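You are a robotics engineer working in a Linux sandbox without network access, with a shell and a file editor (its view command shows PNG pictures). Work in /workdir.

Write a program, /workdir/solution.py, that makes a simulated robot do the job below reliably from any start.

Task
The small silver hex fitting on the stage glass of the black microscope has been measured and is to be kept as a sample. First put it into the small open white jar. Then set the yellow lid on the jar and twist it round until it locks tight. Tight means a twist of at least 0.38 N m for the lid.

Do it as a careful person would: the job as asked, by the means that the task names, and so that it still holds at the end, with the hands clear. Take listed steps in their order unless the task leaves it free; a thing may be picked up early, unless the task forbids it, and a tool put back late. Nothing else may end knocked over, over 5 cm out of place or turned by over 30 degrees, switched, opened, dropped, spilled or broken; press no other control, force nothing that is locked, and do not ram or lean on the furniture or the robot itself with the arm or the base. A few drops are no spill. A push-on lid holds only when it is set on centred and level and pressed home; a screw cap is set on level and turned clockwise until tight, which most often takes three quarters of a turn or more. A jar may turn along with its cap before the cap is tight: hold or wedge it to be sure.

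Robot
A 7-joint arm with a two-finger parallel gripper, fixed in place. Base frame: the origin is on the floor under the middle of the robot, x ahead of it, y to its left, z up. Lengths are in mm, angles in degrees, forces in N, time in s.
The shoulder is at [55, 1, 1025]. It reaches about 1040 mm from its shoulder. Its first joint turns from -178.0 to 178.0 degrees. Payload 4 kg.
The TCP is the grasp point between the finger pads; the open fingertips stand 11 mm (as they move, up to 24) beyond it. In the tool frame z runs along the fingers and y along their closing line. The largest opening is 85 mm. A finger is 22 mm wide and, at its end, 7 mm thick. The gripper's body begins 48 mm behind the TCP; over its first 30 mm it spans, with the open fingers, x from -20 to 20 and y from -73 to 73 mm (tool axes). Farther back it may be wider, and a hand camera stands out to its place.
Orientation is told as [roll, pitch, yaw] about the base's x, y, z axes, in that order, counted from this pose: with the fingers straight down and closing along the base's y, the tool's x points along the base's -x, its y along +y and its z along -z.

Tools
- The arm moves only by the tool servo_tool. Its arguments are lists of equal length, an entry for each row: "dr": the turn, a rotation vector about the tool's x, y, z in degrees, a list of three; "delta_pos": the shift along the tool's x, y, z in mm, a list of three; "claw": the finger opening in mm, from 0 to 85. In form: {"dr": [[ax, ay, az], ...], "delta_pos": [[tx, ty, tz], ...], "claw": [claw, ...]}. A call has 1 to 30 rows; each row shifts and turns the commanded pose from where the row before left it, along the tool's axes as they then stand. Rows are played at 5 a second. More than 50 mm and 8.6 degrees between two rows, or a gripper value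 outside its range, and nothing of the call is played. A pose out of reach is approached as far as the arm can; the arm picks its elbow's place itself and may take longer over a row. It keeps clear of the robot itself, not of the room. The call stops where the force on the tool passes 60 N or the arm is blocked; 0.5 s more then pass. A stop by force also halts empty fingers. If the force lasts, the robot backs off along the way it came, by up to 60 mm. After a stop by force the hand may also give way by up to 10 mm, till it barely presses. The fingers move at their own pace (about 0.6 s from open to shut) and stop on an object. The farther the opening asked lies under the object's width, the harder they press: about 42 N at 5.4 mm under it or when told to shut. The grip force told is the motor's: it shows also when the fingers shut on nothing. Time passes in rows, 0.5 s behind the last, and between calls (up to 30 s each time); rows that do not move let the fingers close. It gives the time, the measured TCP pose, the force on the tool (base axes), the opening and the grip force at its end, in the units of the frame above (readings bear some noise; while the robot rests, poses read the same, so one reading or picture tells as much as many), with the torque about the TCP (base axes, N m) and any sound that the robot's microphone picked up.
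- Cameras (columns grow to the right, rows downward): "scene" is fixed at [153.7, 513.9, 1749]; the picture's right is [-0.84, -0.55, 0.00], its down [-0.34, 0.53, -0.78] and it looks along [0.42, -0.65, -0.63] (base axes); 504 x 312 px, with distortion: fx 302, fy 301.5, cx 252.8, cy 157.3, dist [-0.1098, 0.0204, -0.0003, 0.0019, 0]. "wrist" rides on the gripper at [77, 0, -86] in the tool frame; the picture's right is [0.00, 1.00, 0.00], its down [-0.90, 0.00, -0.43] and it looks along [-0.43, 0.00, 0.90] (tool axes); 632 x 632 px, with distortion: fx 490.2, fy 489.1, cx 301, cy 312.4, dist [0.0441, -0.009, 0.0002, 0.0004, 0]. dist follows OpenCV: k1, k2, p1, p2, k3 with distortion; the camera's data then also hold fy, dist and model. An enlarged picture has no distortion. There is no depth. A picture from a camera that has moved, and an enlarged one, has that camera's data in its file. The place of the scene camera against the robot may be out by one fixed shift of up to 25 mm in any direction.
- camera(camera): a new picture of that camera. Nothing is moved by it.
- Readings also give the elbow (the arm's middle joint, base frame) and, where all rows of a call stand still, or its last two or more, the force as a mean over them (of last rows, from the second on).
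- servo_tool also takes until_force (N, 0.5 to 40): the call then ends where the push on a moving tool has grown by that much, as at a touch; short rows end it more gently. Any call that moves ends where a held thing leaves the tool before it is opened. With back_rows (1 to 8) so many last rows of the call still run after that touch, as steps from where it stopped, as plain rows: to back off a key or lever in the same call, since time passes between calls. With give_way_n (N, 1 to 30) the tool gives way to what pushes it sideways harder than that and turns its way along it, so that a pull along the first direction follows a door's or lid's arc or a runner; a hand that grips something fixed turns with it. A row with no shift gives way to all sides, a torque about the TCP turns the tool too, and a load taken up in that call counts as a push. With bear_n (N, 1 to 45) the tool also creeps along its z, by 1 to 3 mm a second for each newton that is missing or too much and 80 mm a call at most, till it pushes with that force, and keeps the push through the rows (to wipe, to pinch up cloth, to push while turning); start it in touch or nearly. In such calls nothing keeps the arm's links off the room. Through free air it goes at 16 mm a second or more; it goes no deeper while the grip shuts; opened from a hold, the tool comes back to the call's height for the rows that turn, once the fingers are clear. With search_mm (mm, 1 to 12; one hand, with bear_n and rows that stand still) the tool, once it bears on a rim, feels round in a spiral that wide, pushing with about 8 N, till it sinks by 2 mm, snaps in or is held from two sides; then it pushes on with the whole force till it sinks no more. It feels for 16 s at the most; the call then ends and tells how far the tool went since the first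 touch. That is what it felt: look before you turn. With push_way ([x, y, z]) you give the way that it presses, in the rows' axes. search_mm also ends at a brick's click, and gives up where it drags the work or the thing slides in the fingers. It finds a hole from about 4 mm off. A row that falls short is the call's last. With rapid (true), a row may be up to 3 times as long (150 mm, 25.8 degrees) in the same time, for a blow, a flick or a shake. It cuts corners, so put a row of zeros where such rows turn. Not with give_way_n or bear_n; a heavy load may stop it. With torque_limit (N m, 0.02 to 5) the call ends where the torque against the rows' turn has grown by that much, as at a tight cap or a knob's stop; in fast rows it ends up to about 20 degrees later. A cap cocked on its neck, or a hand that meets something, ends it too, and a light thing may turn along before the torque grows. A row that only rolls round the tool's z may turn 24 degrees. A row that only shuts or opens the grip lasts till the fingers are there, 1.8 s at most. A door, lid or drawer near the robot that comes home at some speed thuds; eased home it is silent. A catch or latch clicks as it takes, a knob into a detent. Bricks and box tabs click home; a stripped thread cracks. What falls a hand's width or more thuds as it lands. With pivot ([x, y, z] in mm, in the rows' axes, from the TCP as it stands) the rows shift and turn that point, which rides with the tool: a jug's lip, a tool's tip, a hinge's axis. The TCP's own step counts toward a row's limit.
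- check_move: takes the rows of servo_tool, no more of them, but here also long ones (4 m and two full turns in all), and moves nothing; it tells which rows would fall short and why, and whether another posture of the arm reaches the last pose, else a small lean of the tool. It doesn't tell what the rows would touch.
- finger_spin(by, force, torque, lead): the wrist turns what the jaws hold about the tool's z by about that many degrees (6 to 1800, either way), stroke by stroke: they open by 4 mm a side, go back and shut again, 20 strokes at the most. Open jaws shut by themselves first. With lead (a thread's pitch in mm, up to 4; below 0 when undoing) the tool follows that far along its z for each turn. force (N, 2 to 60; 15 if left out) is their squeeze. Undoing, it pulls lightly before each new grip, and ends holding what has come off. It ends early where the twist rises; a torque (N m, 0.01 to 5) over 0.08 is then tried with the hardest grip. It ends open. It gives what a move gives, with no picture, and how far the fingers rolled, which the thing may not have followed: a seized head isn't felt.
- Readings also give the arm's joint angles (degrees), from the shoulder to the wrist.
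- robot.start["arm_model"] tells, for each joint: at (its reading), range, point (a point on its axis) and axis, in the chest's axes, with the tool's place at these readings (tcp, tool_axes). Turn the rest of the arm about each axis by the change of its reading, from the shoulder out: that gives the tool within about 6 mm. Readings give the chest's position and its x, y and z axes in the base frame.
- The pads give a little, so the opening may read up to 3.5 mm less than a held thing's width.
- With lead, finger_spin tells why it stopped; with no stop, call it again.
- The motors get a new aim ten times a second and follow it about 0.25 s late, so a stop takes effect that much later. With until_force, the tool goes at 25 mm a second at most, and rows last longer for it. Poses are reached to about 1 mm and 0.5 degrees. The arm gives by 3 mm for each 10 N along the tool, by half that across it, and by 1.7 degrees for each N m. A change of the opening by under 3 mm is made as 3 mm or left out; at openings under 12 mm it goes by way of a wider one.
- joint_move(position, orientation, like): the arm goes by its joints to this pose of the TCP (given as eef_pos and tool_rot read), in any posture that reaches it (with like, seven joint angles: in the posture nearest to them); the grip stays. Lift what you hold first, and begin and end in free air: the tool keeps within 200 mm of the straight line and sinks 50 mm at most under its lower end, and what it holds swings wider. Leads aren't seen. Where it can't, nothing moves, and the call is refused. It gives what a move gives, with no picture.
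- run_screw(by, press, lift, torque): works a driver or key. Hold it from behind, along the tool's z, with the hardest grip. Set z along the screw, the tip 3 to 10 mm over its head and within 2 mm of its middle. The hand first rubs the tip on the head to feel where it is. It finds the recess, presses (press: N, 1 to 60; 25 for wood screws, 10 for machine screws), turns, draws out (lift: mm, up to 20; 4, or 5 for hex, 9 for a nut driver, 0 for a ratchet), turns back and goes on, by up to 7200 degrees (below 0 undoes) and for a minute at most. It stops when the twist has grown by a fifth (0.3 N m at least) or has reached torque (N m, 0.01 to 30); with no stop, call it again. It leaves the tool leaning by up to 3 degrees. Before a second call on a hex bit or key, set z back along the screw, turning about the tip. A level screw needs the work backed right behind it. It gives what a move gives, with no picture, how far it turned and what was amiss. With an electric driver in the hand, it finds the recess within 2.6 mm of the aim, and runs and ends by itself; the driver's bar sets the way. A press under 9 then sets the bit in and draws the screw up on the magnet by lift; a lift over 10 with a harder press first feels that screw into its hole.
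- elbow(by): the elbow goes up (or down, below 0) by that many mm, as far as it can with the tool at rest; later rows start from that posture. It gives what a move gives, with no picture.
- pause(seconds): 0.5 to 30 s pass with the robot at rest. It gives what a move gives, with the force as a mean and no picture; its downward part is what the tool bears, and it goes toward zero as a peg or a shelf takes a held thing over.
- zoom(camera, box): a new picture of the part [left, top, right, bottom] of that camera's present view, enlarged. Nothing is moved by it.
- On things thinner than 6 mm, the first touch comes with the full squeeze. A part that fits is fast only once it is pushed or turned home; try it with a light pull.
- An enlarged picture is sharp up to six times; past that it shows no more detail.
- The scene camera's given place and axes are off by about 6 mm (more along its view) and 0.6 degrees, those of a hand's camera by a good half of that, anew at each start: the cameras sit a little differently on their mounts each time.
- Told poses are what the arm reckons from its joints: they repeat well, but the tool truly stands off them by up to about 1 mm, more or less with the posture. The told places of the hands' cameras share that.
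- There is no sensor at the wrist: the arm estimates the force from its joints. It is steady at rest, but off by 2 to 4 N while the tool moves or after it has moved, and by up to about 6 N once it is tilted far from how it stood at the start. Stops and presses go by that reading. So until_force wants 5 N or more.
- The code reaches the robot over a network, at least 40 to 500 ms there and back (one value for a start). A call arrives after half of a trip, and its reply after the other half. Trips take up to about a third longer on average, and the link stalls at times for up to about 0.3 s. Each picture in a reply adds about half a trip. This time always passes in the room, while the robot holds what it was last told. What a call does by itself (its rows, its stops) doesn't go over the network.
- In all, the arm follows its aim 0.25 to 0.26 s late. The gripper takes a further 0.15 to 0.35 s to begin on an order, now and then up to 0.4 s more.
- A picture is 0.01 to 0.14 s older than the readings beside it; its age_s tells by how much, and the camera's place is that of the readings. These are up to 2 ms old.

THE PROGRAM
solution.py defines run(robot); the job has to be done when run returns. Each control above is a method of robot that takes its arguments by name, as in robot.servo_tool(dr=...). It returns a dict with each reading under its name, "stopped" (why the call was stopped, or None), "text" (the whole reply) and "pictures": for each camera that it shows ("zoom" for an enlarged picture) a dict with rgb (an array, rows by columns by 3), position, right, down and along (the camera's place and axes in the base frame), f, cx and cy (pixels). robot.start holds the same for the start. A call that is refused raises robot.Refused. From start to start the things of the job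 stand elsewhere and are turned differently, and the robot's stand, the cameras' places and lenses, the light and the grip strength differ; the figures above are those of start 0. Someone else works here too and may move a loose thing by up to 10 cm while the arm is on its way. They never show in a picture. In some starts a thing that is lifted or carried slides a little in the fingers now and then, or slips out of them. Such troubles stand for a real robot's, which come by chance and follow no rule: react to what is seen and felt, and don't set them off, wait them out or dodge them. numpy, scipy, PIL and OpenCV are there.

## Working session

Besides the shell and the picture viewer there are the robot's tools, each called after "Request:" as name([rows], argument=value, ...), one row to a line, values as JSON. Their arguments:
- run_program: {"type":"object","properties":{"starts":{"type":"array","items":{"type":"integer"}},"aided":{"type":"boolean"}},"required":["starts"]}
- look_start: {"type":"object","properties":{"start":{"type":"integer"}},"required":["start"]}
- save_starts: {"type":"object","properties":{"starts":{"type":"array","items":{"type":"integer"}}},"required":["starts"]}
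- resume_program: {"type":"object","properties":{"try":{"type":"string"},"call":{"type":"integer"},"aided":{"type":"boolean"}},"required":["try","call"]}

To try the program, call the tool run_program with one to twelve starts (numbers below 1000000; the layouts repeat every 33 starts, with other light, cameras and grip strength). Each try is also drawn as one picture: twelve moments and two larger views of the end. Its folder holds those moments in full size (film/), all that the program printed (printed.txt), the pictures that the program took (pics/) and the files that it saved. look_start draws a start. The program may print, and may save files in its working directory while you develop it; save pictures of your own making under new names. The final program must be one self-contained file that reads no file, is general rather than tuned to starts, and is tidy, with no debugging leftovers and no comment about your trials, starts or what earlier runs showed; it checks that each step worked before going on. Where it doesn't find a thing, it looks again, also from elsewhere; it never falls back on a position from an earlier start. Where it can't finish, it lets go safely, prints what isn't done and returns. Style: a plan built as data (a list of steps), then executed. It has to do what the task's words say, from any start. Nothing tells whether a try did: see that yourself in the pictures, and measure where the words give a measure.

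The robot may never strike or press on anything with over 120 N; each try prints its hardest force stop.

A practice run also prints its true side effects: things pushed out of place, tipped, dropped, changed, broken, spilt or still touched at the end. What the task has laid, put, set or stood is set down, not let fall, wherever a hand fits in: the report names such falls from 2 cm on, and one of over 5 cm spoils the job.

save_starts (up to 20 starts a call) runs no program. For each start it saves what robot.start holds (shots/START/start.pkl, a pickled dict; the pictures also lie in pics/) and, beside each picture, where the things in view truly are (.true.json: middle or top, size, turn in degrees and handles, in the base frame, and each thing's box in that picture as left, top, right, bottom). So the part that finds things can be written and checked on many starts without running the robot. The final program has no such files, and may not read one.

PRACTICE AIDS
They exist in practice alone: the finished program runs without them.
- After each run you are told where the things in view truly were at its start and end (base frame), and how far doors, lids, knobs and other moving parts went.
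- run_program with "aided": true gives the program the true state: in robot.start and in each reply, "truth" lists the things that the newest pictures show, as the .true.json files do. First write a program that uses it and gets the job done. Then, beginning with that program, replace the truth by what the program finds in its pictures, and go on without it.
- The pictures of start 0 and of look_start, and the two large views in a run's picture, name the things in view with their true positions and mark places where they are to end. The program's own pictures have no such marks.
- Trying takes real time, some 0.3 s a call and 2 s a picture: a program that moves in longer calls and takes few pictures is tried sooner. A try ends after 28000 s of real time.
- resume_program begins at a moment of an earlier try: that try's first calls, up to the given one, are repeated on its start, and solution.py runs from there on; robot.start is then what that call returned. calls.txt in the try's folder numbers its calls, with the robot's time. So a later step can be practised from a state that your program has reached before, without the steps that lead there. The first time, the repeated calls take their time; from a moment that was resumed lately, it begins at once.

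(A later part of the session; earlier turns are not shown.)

```bash
cd /workdir && ls && wc -l src/*.py && cat src/a_geom.py src/b_arm.py
```

```text
dev
pics
runs
shots
solution.py
src
start0
tab.py
  274 src/a_geom.py
  154 src/b_arm.py
  368 src/c_view.py
  765 src/d_job.py
 1561 total
"""Put the hex fitting from the microscope's stage glass into the jar and screw the yellow lid on tight.

Lengths are in mm, angles in degrees and forces in N. Everything is found with the cameras. One hand cannot
hold the jar and turn the lid, so for the last twist the jar is wedged between the counter and the front of
the microscope's base, and afterwards it is put back where it stood.
"""
import contextlib
import functools
import itertools
from collections import Counter, namedtuple

import cv2
import numpy as np
from scipy.ndimage import gaussian_filter, map_coordinates
from scipy.optimize import least_squares
from scipy.sparse.csgraph import dijkstra
from scipy.spatial.transform import Rotation

# The workplace and the things, heights above the floor.
COUNTER_Z = 914.0
CLUTTER_Z = COUNTER_Z + 65        # nothing loose on the counter is taller
GLASS_Z, GLASS_HALF = 1140.0, 75.0
BASE_FRONT = -140.0               # from the lens axis to the front of the microscope's base
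COUNTER_EDGE = -264.0             # from the lens axis to the counter's front edge
JAR_R, NECK_R, MOUTH_R, RIM_Z = 28.0, 21.0, 18.0, COUNTER_Z + 58
LID_R, LID_H, CAPPED_Z = 23.5, 15.0, COUNTER_Z + 62
HEX_R, HEX_H, STUB_R, BORE_R, FITTING_H = 15.0, 11.7, 9.8, 4.7, 30.0
RESTS = {0: FITTING_H / 2, 99: 12.2, 180: FITTING_H / 2}      # how the fitting can rest: tilt, height of its middle
COUNTER_SPOTS = [(-110, 400), (-110, 620), (-140, 260), (90, 420), (-140, 820)]     # in the microscope's frame
LANDING_SPOTS = [(-110, 300), (-200, 80), (-110, 480), (60, 290), (-200, -130)]     # likewise

# The robot.
MAST, MAST_R = (-50.0, 185.0), 36.0           # the post behind the arm
ARM_R = 80.0
CAMERA, CAMERA_AIM = np.array([77.0, 0.0, -86.0]), np.array([-0.43, 0.0, 0.90])
FINGERTIP = 23.6                  # beyond the TCP when the fingers are shut
GIVE = 0.4                        # about how far the arm gives, mm for each N

# How things are handled.
FITTING_GRIP = 13.0               # from the fitting's middle to where it is taken
HOVER = 5.0                       # how far a thing is lifted straight up before it is drawn away
CAP_GRIP_Z = COUNTER_Z + 69
JAR_GRIP_Z, LIFT = COUNTER_Z + 56.5, 12.0
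JAR_TILTS = (30.0, 70.0, 50.0)    # of the hand that carries the jar; the flat ones reach under the stage
BEFORE_BASE, BESIDE_BASE = 180.0, 220.0
WEDGE_Y, LANE_X = 52.0, -206.0    # between the dial and the feed screw, and the free way there
BARE = (0.0, 420.0)               # up to here no cases lie beside the microscope
THREAD, THREAD_PUSH = 400.0, 14.0             # a turn and a push that run the lid down its thread
EDGE_SIDE = 48.0                  # where the fingers bear on the lid's edge, from straight opposite the base
EDGE_SLOPE = 35.0                 # how their tips slope there
EDGE_FORCE = np.array([-28.0, 9.5, 41.0])     # on the hand while it wedges the jar so, in the microscope's frame
EDGE_WAY = (-2.5, 10.0)           # between where and where they stay on the edge, along its tangent there
EDGE_STROKES = (8.0, 5.0)         # by which they drive it along
TIGHT = 0.38                      # N m
ATTEMPTS = 12

# The microscope and its surroundings in its own frame: x toward the wall, y to the left.
BOXES = np.array([
    (-118, 118, -210, 210, 1080, 1140),       # stage
    (-124, 124, -124, 124, 1005, 1080),       # cross slide
    (-140, 295, -178, 178, 914, 1008),        # base
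    (-216, -118, -92, -34, 1032, 1092),       # feed screw
    (-168, -137, 96, 126, 963, 993),          # lamp dial
    (35, 155, -48, 48, 1310, 1900),           # head
    (148, 285, -75, 75, 1005, 1900),          # column
    (-150, 330, -900, -215, 914, 1200),       # readout
    (60, 330, -900, -150, 1200, 1900),        # monitor
    (300, 900, -2000, 2000, 0, 3000),         # wall
], float)
POSTS = [(42.0, 1260.0, 1293.0), (35.0, 1290.0, 1900.0)]     # ring light and lens: radius, bottom, top

UP = np.array([0.0, 0.0, 1.0])
TOOL_AT_ZERO = np.diag([-1.0, 1.0, -1.0])
Pose = namedtuple("Pose", "p R")
Hold = namedtuple("Hold", "name gap hand thing")


class Setback(Exception):
    """A step did not work this time."""


def unit(v):
    return np.asarray(v, float) / np.linalg.norm(v)


def wrap(degrees, period=360.0):
    return (degrees + period / 2) % period - period / 2


def toward(heading):
    return np.array([np.cos(np.radians(heading)), np.sin(np.radians(heading)), 0.0])


def bearing(v):
    return float(np.degrees(np.arctan2(v[1], v[0])))


def angle(cosine):
    return float(np.degrees(np.arccos(np.clip(cosine, -1, 1))))


def at(p, z):
    return np.array([p[0], p[1], z], float)


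def at_level(places, z):
    flat = places.reshape(-1, 2)
    return np.column_stack([flat, np.full(len(flat), z)])


def apart(p, q):
    return float(np.hypot(p[0] - q[0], p[1] - q[1]))


def turned(degrees):
    """The matrix of a rotation vector."""
    return Rotation.from_rotvec(degrees, degrees=True).as_matrix()


def turn_between(R0, R1):
    """The rotation vector from R0 to R1 in the axes of R0."""
    return Rotation.from_matrix(R0.T @ R1).as_rotvec(degrees=True)


def tool(heading, tilt=0.0):
    """Tool axes with the fingers raised by tilt toward the heading, closing level, the camera on top."""
    ahead, s, c = toward(heading), np.sin(np.radians(tilt)), np.cos(np.radians(tilt))
    x, z = ahead * c + UP * s, ahead * s - UP * c
    return np.column_stack([x, np.cross(z, x), z])


def heading_of(R):
    return bearing(np.cross(UP, R[:, 1]))


def tilt_of(R):
    return angle(-R[2, 2])


def shifted(pose, by):
    return Pose(pose.p + by, pose.R)


def between(a, b, step, degrees):
    """Evenly spaced poses on the straight way from a (left out) to b."""
    turn = turn_between(a.R, b.R)
    n = int(max(1, np.ceil(np.linalg.norm(b.p - a.p) / step), np.ceil(np.linalg.norm(turn) / degrees)))
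    return [Pose(a.p + (b.p - a.p) * k / n, a.R @ turned(turn * k / n)) for k in range(1, n + 1)]


def moved_with(hand, then, thing):
    """Where a thing is that lay so when the hand, which has held it since, was at the pose then."""
    turn = hand.R @ then.R.T
    return Pose(hand.p + turn @ (thing.p - then.p), turn @ thing.R)


def standing(hand, thing, place):
    """The pose of the hand that stands the thing in it at this place: upright, or on its head if it is so now."""
    turn = Rotation.align_vectors([UP if thing.R[2, 2] > -0.7 else -UP], [thing.R[:, 2]])[0].as_matrix()
    return Pose(place + turn @ (hand.p - thing.p), turn @ hand.R)


def spun(pose, place, degrees, axis=UP):
    """The pose, turned about this axis through this place."""
    turn = turned(axis * degrees)
    return Pose(place + turn @ (pose.p - place), turn @ pose.R)


def grid(centre, spans, steps):
    axes = [c + np.arange(-span, span + step / 2, step) for c, span, step in zip(centre, spans, steps)]
    return np.stack(np.meshgrid(*axes, indexing="ij"), -1)


def circle(radius, n=48):
    a = np.linspace(0, 2 * np.pi, n, endpoint=False)
    return radius * np.column_stack([np.cos(a), np.sin(a), np.zeros(n)])


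def cheapest_chain(costs, passable):
    """The cheapest chain of passable links from the first node to the last, without the first; or None."""
    passable = functools.cache(passable)
    while True:
        _, before = dijkstra(costs, indices=0, return_predecessors=True)
        chain = [len(costs) - 1]
        while before[chain[0]] >= 0:
            chain.insert(0, before[chain[0]])
        if len(chain) == 1:
            return None
        links = list(zip(chain, chain[1:]))
        blocked = next((link for link in links[-1:] + links if not passable(*link)), None)
        if blocked is None:
            return chain[1:]
        costs[blocked] = np.inf


def cheapest_picks(costs, changes):
    """One column for each row of costs, so that these and the costs of changing column are least; or None."""
    totals = [costs[0]]
    for row in costs[1:]:
        totals.append((totals[-1][:, None] + changes).min(0) + row)
    picks = [totals[-1].argmin()]
    for total in totals[-2::-1]:
        picks.insert(0, (total + changes[:, picks[0]]).argmin())
    return picks if np.isfinite(totals[-1].min()) else None


def box_edges(*spans):
    axes = [np.linspace(lo, hi, int(abs(hi - lo) / 12) + 2) for lo, hi in spans]
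    return [p for p in itertools.product(*axes) if sum(v in span for v, span in zip(p, spans)) >= 2]


def finger_parts(opening):
    """Points on the edges of each finger's pad and links, in the tool frame."""
    half, tip = opening / 2, 24 - opening ** 2 / 560
    parts = [((-11, 11), (half, half + 9), (tip - 40, tip)),
             ((-14, 14), (half + 3, half + 26), (tip - 62, tip - 36)),
             ((-18, 18), (half / 2 + 12, half / 2 + 52), (-80, tip - 62))]
    return [np.array(box_edges(*part)) * (1, side, 1) for part in parts for side in (-1, 1)]


@functools.cache
def hand_points(opening):
    """Points on the outside of the hand, its camera and the wrist, in the tool frame; with no opening, no fingers."""
    camera = [(x, y, z) for x, z in ((77, -115), (88, -109), (99, -103), (93, -93), (87, -84), (66, -95))
              for y in (-14, 0, 14)]
    housings = box_edges((-55, -32), (-20, 20), (-122, -85)) + box_edges((35, 81), (-51, 51), (-167, -140))
    wrist = [circle(38 if z > -250 else 48, 16) + z * UP for z in range(-350, -70, 25)]
    return np.vstack([camera, housings] + wrist + (finger_parts(opening) if opening else []))


class Site:
    """The microscope's frame and the room that it leaves."""

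    def __init__(self, centre, yaw):
        self.origin, self.yaw, self.axes = at(centre, 0), yaw, turned(UP * yaw)

    def local(self, points):
        return (points - self.origin) @ self.axes

    def point(self, x, y, z):
        return self.origin + self.axes @ (x, y, z)

    def below(self, point):
        """The place on the stage or the counter under a point."""
        x, y, z = self.local(point)
        return at(point, GLASS_Z if abs(x) < BOXES[0, 1] and abs(y) < BOXES[0, 3] and z >= GLASS_Z else COUNTER_Z)

    def distance(self, points):
        """How far each point is from the microscope and the mast."""
        p = self.local(points)
        out = np.maximum(BOXES[:, 0::2] - p[..., None, :], p[..., None, :] - BOXES[:, 1::2])
        gaps = [np.linalg.norm(np.maximum(out, 0), axis=-1).min(-1),
                np.linalg.norm(points[..., :2] - MAST, axis=-1) - MAST_R]
        r, z = np.hypot(p[..., 0], p[..., 1]), p[..., 2]
        gaps += [np.hypot(np.maximum(r - radius, 0), z - np.clip(z, lo, hi)) for radius, lo, hi in POSTS]
        return np.min(gaps, axis=0)

    def open_places(self, near, reach, eye):
        """Places round near, on the stage or the counter as that is, where a small thing shows from this eye."""
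        places = at_level(grid(near[:2], (reach, reach), (4, 4)), near[2])
        x, y, _ = self.local(places).T
        places = places[(abs(x) < BOXES[0, 1] - 12) & (abs(y) < BOXES[0, 3] - 12) if near[2] >= GLASS_Z
                        else x > COUNTER_EDGE + 15]
        gaps = self.distance(np.linspace(places + UP * 15, eye, 16))
        return places[(gaps[0] > 12) & (gaps.min(0) > 4)]

    def clearance(self, poses, opening, floor=0.0, things=()):
        """A row each for the microscope, a floor and these loose things: its gap to the hand at each pose."""
        points = np.array([pose.p + hand_points(opening) @ pose.R.T for pose in poses])
        gaps = [self.distance(points), points[..., 2] - floor]
        for thing in things:
            beside = np.linalg.norm((points - thing)[..., :2], axis=-1) - JAR_R
            gaps.append(np.hypot(np.maximum(beside, 0), np.maximum(points[..., 2] - thing[2] - 6, 0)))
        return np.min(gaps, axis=2)


class Kinematics:
    """The arm's geometry, from the model that the robot tells."""

    def __init__(self, start):
        model, chest = start["arm_model"], np.array(start["chest position"])
        self.angles, self.limits = np.array(model["at"]), np.array(model["range"], float)
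        self.points = np.array(model["point"]) + chest
        self.axes = np.array([unit(axis) for axis in model["axis"]])
        self.tcp = Pose(np.array(model["tcp"]) + chest, np.array(model["tool_axes"]).T)
        self.shoulder = at(self.points[0], self.points[1][2])
        self.upper_arm = float(np.linalg.norm(self.points[3] - self.points[1]))
        self.forearm = float(np.linalg.norm(self.points[5] - self.points[3]))
        self.hand_length = float((self.tcp.p - self.points[5]) @ self.tcp.R[:, 2])

    def pose(self, joints):
        R, shift = np.eye(3), np.zeros(3)
        for turn, point in zip(turned(self.axes * (joints - self.angles)[:, None]), self.points):
            shift, R = shift + R @ (point - turn @ point), R @ turn
        return Pose(R @ self.tcp.p + shift, R @ self.tcp.R)

    def wrist(self, pose):
        return pose.p - self.hand_length * pose.R[:, 2] - self.shoulder

    def posture(self, pose):
        """The joint angles that reach the pose with the wrist bent forward and the elbow up, or aside from the mast."""
        wrist, upper, fore = self.wrist(pose), self.upper_arm, self.forearm
        reach, ahead = min(np.linalg.norm(wrist), upper + fore - 1), bearing(wrist)
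        rise = angle((reach ** 2 + upper ** 2 - fore ** 2) / (2 * upper * reach))
        aside = turned(unit(wrist) * np.clip(1.5 * (ahead - 70), 0, 50))
        elbow = aside @ turned(toward(ahead - 90) * rise) @ unit(wrist) * upper
        swing = ahead + wrap(bearing(elbow) - ahead, 180)
        lean = np.degrees(np.arctan2(elbow @ toward(swing), elbow[2]))
        R = turned(UP * swing) @ turned((0, lean, 0))
        forearm = R.T @ unit(wrist - elbow)
        twist, bend = bearing(forearm), angle(forearm[2])
        hand = (R @ turned(UP * twist) @ turned((0, bend, 0))).T @ pose.R
        return np.array([swing, lean, -twist, bend, -bearing(hand[:, 2]), angle(hand[2, 2]), bearing(hand[2])])

    def stages(self, start, end):
        """Postures on the even way from start to end, so close that the tool keeps near straight lines between."""
        path = np.array([self.pose(joints).p for joints in np.linspace(start, end, 13)])
        line = np.linspace(path[0], path[-1], 40)
        stray = np.linalg.norm(path[:, None] - line, axis=-1).min(1).max()
        if stray < 150 and path[:, 2].min() > line[:, 2].min() - 30:
            return [end]
        return self.stages(start, (start + end) / 2) + self.stages((start + end) / 2, end)

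    def links(self, joints):
        """Points along the upper arm and the forearm."""
        R = turned(UP * joints[0]) @ turned((0, joints[1], 0))
        elbow = self.shoulder + self.upper_arm * R[:, 2]
        wrist = elbow + self.forearm * (R @ turned(-UP * joints[2]) @ turned((0, joints[3], 0)))[:, 2]
        return np.vstack([np.linspace(self.shoulder, elbow, 6), np.linspace(elbow, wrist, 9)])

    def ease(self, pose):
        """Up to 1 where the arm holds this pose freely; below 0 where it is stretched, folded or locked straight."""
        wrist, joints = self.wrist(pose), self.posture(pose)
        slack = self.upper_arm + self.forearm - np.linalg.norm(wrist)
        spare = np.minimum(joints - self.limits[:, 0], self.limits[:, 1] - joints).min()
        return min(1, (slack - 8) / 70, (np.hypot(*wrist[:2]) - 90) / 90, (joints[5] - 10) / 25, (spare - 3) / 12)


class Arm:
    """Moves of the tool to poses in the base frame."""

    def __init__(self, robot):
        self.robot, self.reading, self.claw = robot, robot.start, 85.0
        self.kinematics = Kinematics(robot.start)

    @property
    def pose(self):
        turn = Rotation.from_euler("xyz", self.reading["tool_rot"], degrees=True).as_matrix()
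        return Pose(np.array(self.reading["eef_pos"], float), turn @ TOOL_AT_ZERO)

    @property
    def joints(self):
        return np.array(self.reading["joint angles"], float)

    @property
    def force(self):
        return np.array(self.reading.get("mean force", self.reading["wrist_force"]), float)

    @property
    def torque(self):
        return np.array(self.reading["ft_torque"], float)

    @property
    def gap(self):
        return self.reading["finger_gap"]

    @property
    def opening(self):
        return max(1, round(self.gap))

    def rows(self, poses):
        pairs = list(zip([self.pose] + poses, poses))
        return {"dr": [turn_between(a.R, b.R).tolist() for a, b in pairs],
                "delta_pos": [(a.R.T @ (b.p - a.p)).tolist() for a, b in pairs],
                "claw": [float(self.claw)] * len(pairs)}

    def play(self, poses, **options):
        """Play one row for each pose; tells why the arm stopped early, or None."""
        rows = self.rows(poses)
        for first in range(0, len(poses), 30):
            self.reading = self.robot.servo_tool(**{k: v[first:first + 30] for k, v in rows.items()}, **options)
            if self.reading["stopped"]:
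                return self.reading["stopped"]
        return None

    def move(self, *goals, step=30.0, **options):
        """Go straight from goal to goal, with a halt after each long stretch; it is a setback not to arrive."""
        poses = []
        for a, b in zip((self.pose,) + goals, goals):
            poses += between(a, b, step, 7.0) + [b] * int(np.linalg.norm(b.p - a.p) > step)
        stopped = self.play(poses, **options)
        if not stopped and np.linalg.norm(self.pose.p - goals[-1].p) > 6:
            stopped = self.play(between(self.pose, goals[-1], step, 7.0), **options)
        if stopped or np.linalg.norm(self.pose.p - goals[-1].p) > 8:
            raise Setback(f"the arm did not get there ({stopped or 'out of reach'})")

    def settle(self, goal, **options):
        """Go to the goal, and once more if much error is left."""
        self.move(goal, **options)
        if np.linalg.norm(self.pose.p - goal.p) > 1.2 or np.linalg.norm(turn_between(self.pose.R, goal.R)) > 1:
            self.move(goal, **options)

    def feel(self, by, force=6.0):
        """Creep along this shift; tells whether something was touched."""
        return bool(self.play(between(self.pose, shifted(self.pose, by), 2.0, 7.0), until_force=force))

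    def grip(self, opening):
        if opening != self.claw:
            self.claw = opening
            self.play([self.pose])

    def rest(self):
        self.play([self.pose] * 2)

    def unload(self):
        """Give way to what the tool presses on, so that nothing springs when the fingers open."""
        for _ in range(3):
            if np.linalg.norm(self.force) > 6:
                self.play(between(self.pose, shifted(self.pose, self.force * GIVE), 4.0, 7.0))

    def swing(self, pose, joints=None):
        """Go by the joints to the pose, in this posture or the usual one."""
        joints = self.kinematics.posture(pose) if joints is None else joints
        angles = Rotation.from_matrix(pose.R @ TOOL_AT_ZERO).as_euler("xyz", degrees=True)
        self.reading = self.robot.joint_move(position=pose.p.tolist(), orientation=angles.tolist(),
                                             like=joints.tolist())
        if self.reading["stopped"]:
            raise Setback(f"the arm did not get there ({self.reading['stopped']})")
```

```bash
cd /workdir && cat src/c_view.py
```

```text
class View:
    """A picture and its camera. For the wrist camera, mount is its error in the tool frame: shift and turn."""

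    def __init__(self, picture, hand=None, gap=None, mount=np.zeros(6)):
        self.picture, self.hand, self.gap = picture, hand, gap
        self.focal = np.array([picture["f"], picture.get("fy", picture["f"])])
        self.middle = np.array([picture["cx"], picture["cy"]])
        self.lens = np.array(picture.get("dist", np.zeros(5)), float)
        self.remount(mount)
        rgb = picture["rgb"].astype(np.float32)
        self.light = np.log(rgb.mean(2) + 10)
        yellow = np.log((rgb[..., 1] + 10) / (rgb[..., 2] + 10))
        self.yellow = yellow - np.median(yellow)
        self.hidden = np.zeros(self.light.shape, np.float32)
        if hand is not None:
            for part in finger_parts(gap):
                part = np.vstack([part, part + (0, 4 * np.sign(part[0, 1]), 0)])
                outline = cv2.convexHull(self.project(hand.p + part @ hand.R.T).clip(-3000, 3000).astype(np.int32))
                cv2.fillConvexPoly(self.hidden, outline, np.nan)

    def remount(self, mount):
        self.position = np.array(self.picture["position"], float)
        self.axes = np.column_stack([self.picture[name] for name in ("right", "down", "along")])
        if self.hand is not None:
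            self.position = self.position + self.hand.R @ mount[:3]
            self.axes = turned(self.hand.R @ mount[3:]) @ self.axes

    def project(self, points):
        ray = (points - self.position) @ self.axes
        x, y = np.moveaxis(np.clip(ray[..., :2] / np.maximum(ray[..., 2:], 1e-3), -9, 9), -1, 0)
        k1, k2, p1, p2, _ = self.lens
        r2 = np.minimum(x * x + y * y, 1.6)
        gain = 1 + k1 * r2 + k2 * r2 * r2
        bent = np.stack([x * gain + 2 * p1 * x * y + p2 * (r2 + 2 * x * x),
                         y * gain + 2 * p2 * x * y + p1 * (r2 + 2 * y * y)], -1)
        return self.middle + self.focal * bent

    def on_level(self, pixels, z):
        """Where the rays of these pixels meet the level z."""
        flat = ((np.asarray(pixels, float) - self.middle) / self.focal).reshape(-1, 1, 2)
        flat = cv2.undistortPoints(flat, np.eye(3), self.lens)[:, 0]
        rays = np.column_stack([flat, np.ones(len(flat))]) @ self.axes.T
        return self.position + rays * (z - self.position[2]) / rays[:, 2:]

    def edges(self):
        """For each pixel a complex number: its size tells how sharp an edge is there, half its angle the way across."""
        down, right = np.gradient(gaussian_filter(self.light, 0.7))
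        change = (right + 1j * down) ** 2
        return gaussian_filter(change, 0.6) / (gaussian_filter(abs(change), 0.6) + 0.015 ** 2)

    def detail(self, finest, coarsest):
        """How much the light varies between these two sizes in pixels."""
        return abs(gaussian_filter(self.light, finest) - gaussian_filter(self.light, coarsest))

    def sample(self, image, points):
        """The image's values at these points of the room; NaN where they are out of sight."""
        u, v = np.moveaxis(self.project(points), -1, 0)
        return map_coordinates(image + self.hidden, [v, u], order=1, cval=np.nan)


def average(values, least=0.5):
    """The mean along the last axis of what is in sight; NaN where too little of it is."""
    seen = np.isfinite(values)
    mean = np.where(seen, values, 0).sum(-1) / np.maximum(seen.sum(-1), 1)
    return np.where(seen.mean(-1) >= least, mean, np.nan)


def search(score, centre, spans, steps, refinements=0):
    """The best place on a grid, then on ever finer ones round it, and its score."""
    steps = np.array(steps, float)
    for _ in range(refinements + 1):
        places = grid(centre, spans, steps).reshape(-1, len(steps))
        scores = np.concatenate([score(places[k:k + 4000]) for k in range(0, len(places), 4000)])
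        scores = np.nan_to_num(scores, nan=-9.0)
        centre, spans, steps = places[scores.argmax()], steps, steps / 3
    return centre, float(scores.max())


def peaks(places, scores, count, spacing):
    """So many of the best places, apart from each other; those without a score above 0 are left out."""
    scores = np.nan_to_num(scores)
    for _ in range(count):
        if np.any(scores > 0):
            place = places[scores.argmax()]
            scores = scores * (np.linalg.norm(places - place, axis=1) > spacing)
            yield place


def placed(shape, places):
    """Copies of a shape's points at places (x, y) or (x, y, yaw)."""
    yaw = np.radians(places[:, 2:3]) if places.shape[1] > 2 else np.zeros((len(places), 1))
    c, s, (x, y, z) = np.cos(yaw), np.sin(yaw), shape.T
    return np.stack([places[:, :1] + c * x - s * y, places[:, 1:2] + s * x + c * y, z + 0 * c], -1)


def square(half, z, count):
    along = np.linspace(-0.85, 0.85, count) * GLASS_HALF
    return np.array([p for a in along for side in (-half, half) for p in ((a, side, z), (side, a, z))])


def find_glass(view, shoulder):
    """The microscope's frame, from the light square of glass on the black stage; or None."""
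    pane = at_level(grid((0, 0), (55, 55), (27.5, 27.5)), GLASS_Z)
    wings = at_level(grid((0, 0), (100, 195), (20, 15)), GLASS_Z)
    wings = wings[abs(wings[:, 1]) > 125]

    def light(shape, places):
        return view.sample(view.light, placed(shape, places))

    def contrast(places):
        glass, black = light(pane, places), light(square(97, GLASS_Z, 6), places)
        spread = sum(average(abs(part - average(part)[:, None])) for part in (glass, black))
        return average(glass, 0.7) - average(black, 0.7) - 1.5 * spread

    def edges(width):
        inside, outside = square(GLASS_HALF - width, GLASS_Z, 12), square(GLASS_HALF + width, GLASS_Z, 12)
        return lambda places: average(np.clip(light(inside, places) - light(outside, places), -0.6, 0.6), 0.8)

    place, score = search(contrast, (*shoulder[:2], 0), (1000, 1000, 30), (20, 20, 30))
    place, _ = search(edges(8), place, (28, 28, 45), (4, 4, 3))
    place, sharpness = search(edges(2.5), place, (8, 8, 4), (1.6, 1.6, 1), 2)
    view.debug = (score, sharpness)
    if score < 0.25 or sharpness < 0.33:
        return None
    ahead = bearing(at(place, 0) - shoulder)
    ways = np.array([(*place[:2], ahead + wrap(place[2] + turn - ahead, 180)) for turn in (0, 90)])
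    tone = np.nanmedian(light(square(97, GLASS_Z, 6), ways))
    unlike_stage = np.nan_to_num(average(np.minimum(abs(light(wings, ways) - tone), 0.7), 0.2), nan=0.3)
    view.debug += tuple(unlike_stage)
    way = ways[np.argmin(unlike_stage + 0.004 * abs(ways[:, 2] - ahead))]
    return Site(way[:2], way[2])


def find_jar(view, near, reach):
    """The middle of the open jar's rim, from the white rim, the dark mouth and the orange band; or None."""
    facing = bearing(view.position - near)
    front = circle(1.0, 24)[np.cos(np.radians(np.arange(24) * 15 - facing)) > 0.2]

    def ring(image, radius, places, count=24):
        return view.sample(image, placed(circle(radius, count) + UP * RIM_Z, places))

    def looks(places):
        mouth = average(ring(view.light, 19.5, places)) - average(ring(view.light, 11, places, 8))
        band = average(view.sample(view.yellow, placed(front * 22.5 + UP * (RIM_Z - 14), places)))
        band = band - average(ring(view.yellow, 16, places, 8))
        return np.minimum(mouth, 2.5 * band)

    def rim(places):
        top = ring(view.light, 19.5, places, 60)
        return average(np.clip(2 * top - ring(view.light, 17.3, places, 60) - ring(view.light, 21.7, places, 60),
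                               -0.8, 0.8), 0.3)

    places = grid(near[:2], (reach, reach), (2.5, 2.5)).reshape(-1, 2)
    fits = [search(rim, place, (5, 5), (0.8, 0.8), 2) for place in peaks(places, looks(places), 5, 10)]
    place, sharpness = max(fits, key=lambda fit: fit[1], default=(None, 0))
    view.debug = (sharpness,)
    return at(place, RIM_Z) if sharpness > 0.5 else None


def lid_outline(view, middles, axis, width):
    """How sharply yellow ends at the outline of a lid with this axis, for each of these middles."""
    across = unit(np.cross(axis, view.axes[:, 0]))
    out = circle(1.0, 48) @ np.array([across, np.cross(axis, across), axis])
    facing = out @ (view.position - middles.mean(0)) > LID_R
    bottom, top = LID_R * out - LID_H / 2 * axis, (LID_R - 1) * out + LID_H / 2 * axis
    edge = middles[:, None] + np.where(facing[:, None], bottom, top)
    inside, outside = (view.sample(view.yellow, edge + out * d) for d in (-width, width))
    return average(np.clip(inside - outside, -0.7, 0.7), 0.35)


def find_lid(view, near, reach, top):
    """The middle of the lid, lying level with its top at this height; or None."""
    def disc(places):
        inside = view.sample(view.yellow, placed(np.vstack([circle(17, 8), circle(7, 3)]) + UP * top, places))
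        return average(np.minimum(inside, 0.8), 0.7)

    def outline(width):
        return lambda places: lid_outline(view, at_level(places, top - LID_H / 2), UP, width)

    place, yellow = search(disc, near[:2], (reach, reach), (5, 5))
    place, _ = search(outline(4), place, (20, 20), (2, 2))
    place, sharpness = search(outline(1.2), place, (4, 4), (0.8, 0.8), 2)
    view.debug = (yellow, sharpness)
    return at(place, top - LID_H / 2) if yellow > 0.5 and sharpness > 0.3 else None


def fitting_edges(sight):
    """Points on the edges of an upright fitting that are seen from this direction, and the ways along the edges."""
    corners, side = circle(HEX_R, 6), unit(np.cross(UP, sight) + 1e-6) * STUB_R
    lines = [(corners[k - 1] + z * UP, corners[k] + z * UP) for k in range(6) for z in (0, HEX_H)]
    lines += [(corner, corner + HEX_H * UP) for corner in corners]
    lines += [(s * side + z * UP, s * side + (z + 9) * UP) for s in (-1, 1) for z in (HEX_H, HEX_H + 9)]
    points = [a + (b - a) * t for a, b in lines for t in (0.2, 0.4, 0.6, 0.8)]
    along = [b - a for a, b in lines for _ in range(4)]
    for radius, z, count in ((STUB_R - 0.3, FITTING_H, 24), (BORE_R, FITTING_H, 12), (STUB_R, HEX_H, 20)):
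        points += list(circle(radius, count) + z * UP)
        along += list(np.cross(UP, circle(1, count)))
    ray = np.array(points)[:, None] + np.arange(1, 36)[:, None] * sight
    flats = (ray @ (circle(1, 12)[1::2]).T).max(-1)
    radius, z = np.hypot(ray[..., 0], ray[..., 1]), ray[..., 2]
    solid = (z > 0.2) & ((flats < 12.7) & (z < HEX_H - 0.2) | (radius < STUB_R - 0.5) & (z < FITTING_H - 0.2))
    return np.array(points)[~solid.any(1)], np.array(along)[~solid.any(1)]


def fitting_faces(sight):
    """Points on the flat faces of an upright fitting that are turned toward this direction."""
    faces = [(UP, circle(7.3, 12) + FITTING_H * UP), (-UP, np.vstack([circle(9, 12), circle(4, 6)]))]
    faces += [(out, [13 * out + aside * np.cross(UP, out) + z * UP for aside in (-3, 0, 3) for z in (4, 7)])
              for out in circle(1, 12)[1::2]]
    return np.vstack([points for out, points in faces if out @ sight > 0.35])


def fit_fitting(view, tilt, heading, near, reach, step, refinements=0):
    """The best score and pose of a fitting that rests so near this place: the picture has edges along its edges,
    and none on its faces."""
    axes, z = turned(UP * heading) @ turned((0, tilt, 0)) @ turned(UP * 30), near[2] + RESTS[tilt]
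    middle = at(near, z)
    sight = unit(view.position - middle) @ axes
    (points, along), faces = fitting_edges(sight), fitting_faces(sight)
    points, faces = ((part - UP * FITTING_H / 2) @ axes.T for part in (points, faces))
    runs = view.project(middle + points + 0.1 * along @ axes.T) - view.project(middle + points)
    expected = -np.exp(2j * np.arctan2(runs[:, 1], runs[:, 0]))

    def likeness(places):
        on_edges, on_faces = (view.sample(view.edges, at_level(places, z)[:, None] + part) for part in (points, faces))
        return np.nan_to_num((on_edges / expected).real).mean(1) - 0.3 * np.nan_to_num(abs(on_faces), nan=0.5).mean(1)

    place, score = search(likeness, near[:2], (reach, reach), (step, step), refinements)
    return score, Pose(at(place, z), axes)


def match_fitting(view, near, reach):
    """The best score and pose of the fitting's middle, as it stands or lies on the level of near."""
    ways = [(tilt, heading) for tilt in RESTS for heading in range(0, 360 if tilt % 180 else 60, 20)]
    rough = [(*fit_fitting(view, *way, near, reach, 2.0), *way) for way in ways]
    return max((fit_fitting(view, tilt, heading + turn, at(pose.p, near[2]), 2.4, 0.8, 1)
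                for _, pose, tilt, heading in sorted(rough, key=lambda fit: -fit[0])[:3] for turn in (-8, -4, 0, 4, 8)),
               key=lambda fit: fit[0])


def find_fitting(view, near, reach):
    """The fitting's pose in a near view, or None."""
    score, pose = match_fitting(view, near, reach)
    view.debug = (score, angle(pose.R[2, 2]))
    return pose if score > 0.33 else None


def pick_out_fitting(view, places):
    """The fitting's pose at one of these many places, trying those with the finest detail first; or None."""
    promise = view.sample(gaussian_filter(view.detail(0.8, 1.6), 6), places + UP * FITTING_H / 2)
    colour, best = np.ptp(np.log(view.picture["rgb"] + 10.0), axis=2), (0.35, None)
    for place in peaks(places, promise, 14, 16):
        score, pose = match_fitting(view, place, 14)
        if score > best[0] and average(view.sample(colour, pose.p + circle(8) @ view.axes.T)) < 0.28:
            best = score, pose
        if best[0] > 0.45:
            break
    view.debug = (best[0],)
    return best[1]


def find_held_lid(view, expected):
    """The pose of the lid's middle between the fingers, where it may have slid or swung; or None."""
    plane, fits = view.hand.R[:, [0, 2]].T, []
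    for swing in range(-24, 25, 2):
        axes = turned(view.hand.R[:, 1] * swing) @ expected.R

        def outline(width):
            return lambda shifts: lid_outline(view, expected.p + shifts @ plane, axes[:, 2], width)

        shift, _ = search(outline(1.5), (0, 0), (12, 12), (1, 1))
        shift, score = search(outline(0.6), shift, (2, 2), (0.4, 0.4))
        fits.append((score - 0.01 * abs(swing) - 0.01 * np.linalg.norm(shift),
                     Pose(expected.p + shift @ plane, axes)))
    score, pose = max(fits, key=lambda fit: fit[0])
    view.debug = (score,)
    return pose if score > 0.2 else None


def jar_shows(view, rim):
    """Whether the jar's orange band shows where it would be with its rim there."""
    front = np.array([toward(bearing(view.position - rim) + a) for a in range(-40, 41, 5)])
    band = max(average(view.sample(view.yellow, rim + front * 22.5 - UP * drop), 0.2) for drop in range(10, 19))
    view.debug = (band,)
    return band > 0.3


def jar_is_filled(view, rim):
    """Whether something shows through the jar's mouth, against its plain floor."""
    floor = at_level(grid(rim[:2], (20, 20), (1, 1)), COUNTER_Z + 4)
    mouth = floor + (view.position - floor) * (RIM_Z - floor[0, 2]) / (view.position[2] - floor[0, 2])
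    seen = (np.hypot(*(floor - rim)[:, :2].T) < 19) & (np.hypot(*(mouth - rim)[:, :2].T) < MOUTH_R - 4)
    edges = np.nanpercentile(view.sample(view.detail(1.5, 4), floor[seen]), 95)
    view.debug = (edges,)
    return bool(edges > 0.07)


def fingertip_pixels(views):
    """The tips of the open fingers, which show alike in all views: their places in the tool frame, and pixels."""
    view, light = views[0], np.mean([view.light for view in views], axis=0)
    hand, half = view.hand, view.gap / 2 - 0.3
    edges = np.array([((9.5, half + y, 10), (1, 0, 1)) for y in (1, 1.5, 2, 3.5, 5)]
                     + [((x, half, 11), (0, -1, 0)) for x in range(-6, 7, 3)]
                     + [((-10.7, half, z), (0, -1, 0)) for z in range(-14, 3, 4)]
                     + [((10.7, half + 1.6, z), (0, 1, 0)) for z in range(-14, 3, 4)])
    points, to_light = np.moveaxis(np.vstack([edges, edges * (1, -1, 1)]), 1, 0)

    def pixels(points, errors):
        """Each row of errors is a shift of the fingers and their turn about the tool's z."""
        skew = np.radians(errors[:, None, 3:]) * np.cross(UP, points)
        return view.project(hand.p + (points + errors[:, None, :3] + skew) @ hand.R.T)

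    def contrast(width):
        def score(errors):
            bright, dark = (map_coordinates(light, pixels(points + d * to_light, errors).T[::-1], order=1)
                            for d in (width, -width))
            return np.clip(bright - dark, -0.9, 0.9).mean(0)
        return score

    error, _ = search(contrast(0.9), np.zeros(4), (14, 14, 18, 0), (1, 1, 1, 1))
    error, _ = search(contrast(0.3), error, (2, 1.2, 2.4, 2), (0.4, 0.3, 0.4, 0.4), 2)
    tips = np.array([(0, -half, 10), (0, half, 10)])
    view.debug = (*error, _)
    return tips, pixels(tips, error[None])[0]


def mount_error(views, centre):
    """The wrist camera's error on its mount, from the fingertips and from how the counter's grain shifts
    between the views; or None."""
    spots = grid(centre[:2], (200, 200), (1, 1))
    ground = at_level(spots, COUNTER_Z).reshape(*spots.shape[:2], 3)
    maps = [view.sample(view.light - gaussian_filter(view.light, 12), ground) for view in views]
    pairs = []
    for (i, first), (j, second) in itertools.combinations(enumerate(maps), 2):
        ours, theirs = [], []
        for r, c in itertools.product(range(32, 370, 24), repeat=2):
            patch, field = first[r - 16:r + 17, c - 16:c + 17], second[r - 30:r + 31, c - 30:c + 31]
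            if np.isnan(patch).any() or np.isnan(field).any():
                continue
            match = cv2.matchTemplate(field, patch, cv2.TM_CCOEFF_NORMED)
            a, b = np.unravel_index(match.argmax(), match.shape)
            if match[a, b] > 0.7 and 0 < a < 28 and 0 < b < 28:
                shift = [(lo - hi) / (2 * (lo + hi - 2 * peak)) for lo, peak, hi in
                         (match[a - 1:a + 2, b], match[a, b - 1:b + 2])]
                ours.append(ground[r, c])
                theirs.append(ground[r, c] + (a - 14 + shift[0], b - 14 + shift[1], 0))
        if len(ours) >= 8:
            pairs.append((views[i], views[i].project(np.array(ours)), views[j], views[j].project(np.array(theirs))))

    def misfit(errors):
        """The errors are those of the mount and, last, of the counter's height as the arm reckons it."""
        for view in views:
            view.remount(errors[:6])
        z = COUNTER_Z + errors[6]
        gaps = np.concatenate([(a.on_level(u, z) - b.on_level(v, z))[:, :2].ravel() for a, u, b, v in pairs])
        fingers = 5 * np.mean([view.project(view.hand.p + tips @ view.hand.R.T) - pixels for view in views], 0).ravel()
        return np.concatenate([np.tanh(gaps / 3) * 3 * np.sqrt(1600 / len(gaps)), fingers,
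                               errors * (0.5, 0.5, 0.5, 4, 4, 4, 2)])

    if len(pairs) < 3:
        return None
    tips, pixels = fingertip_pixels(views)
    fit = least_squares(misfit, np.zeros(7), x_scale=(1, 1, 1, 0.2, 0.2, 0.2, 1))
    views[0].debug = (len(pairs), len(fit.fun), np.median(abs(fit.fun)), *fit.fun[-11:-7] / 5, fit.x[6])
    return fit.x[:6] if np.median(abs(misfit(fit.x))) < 1.0 else None
```

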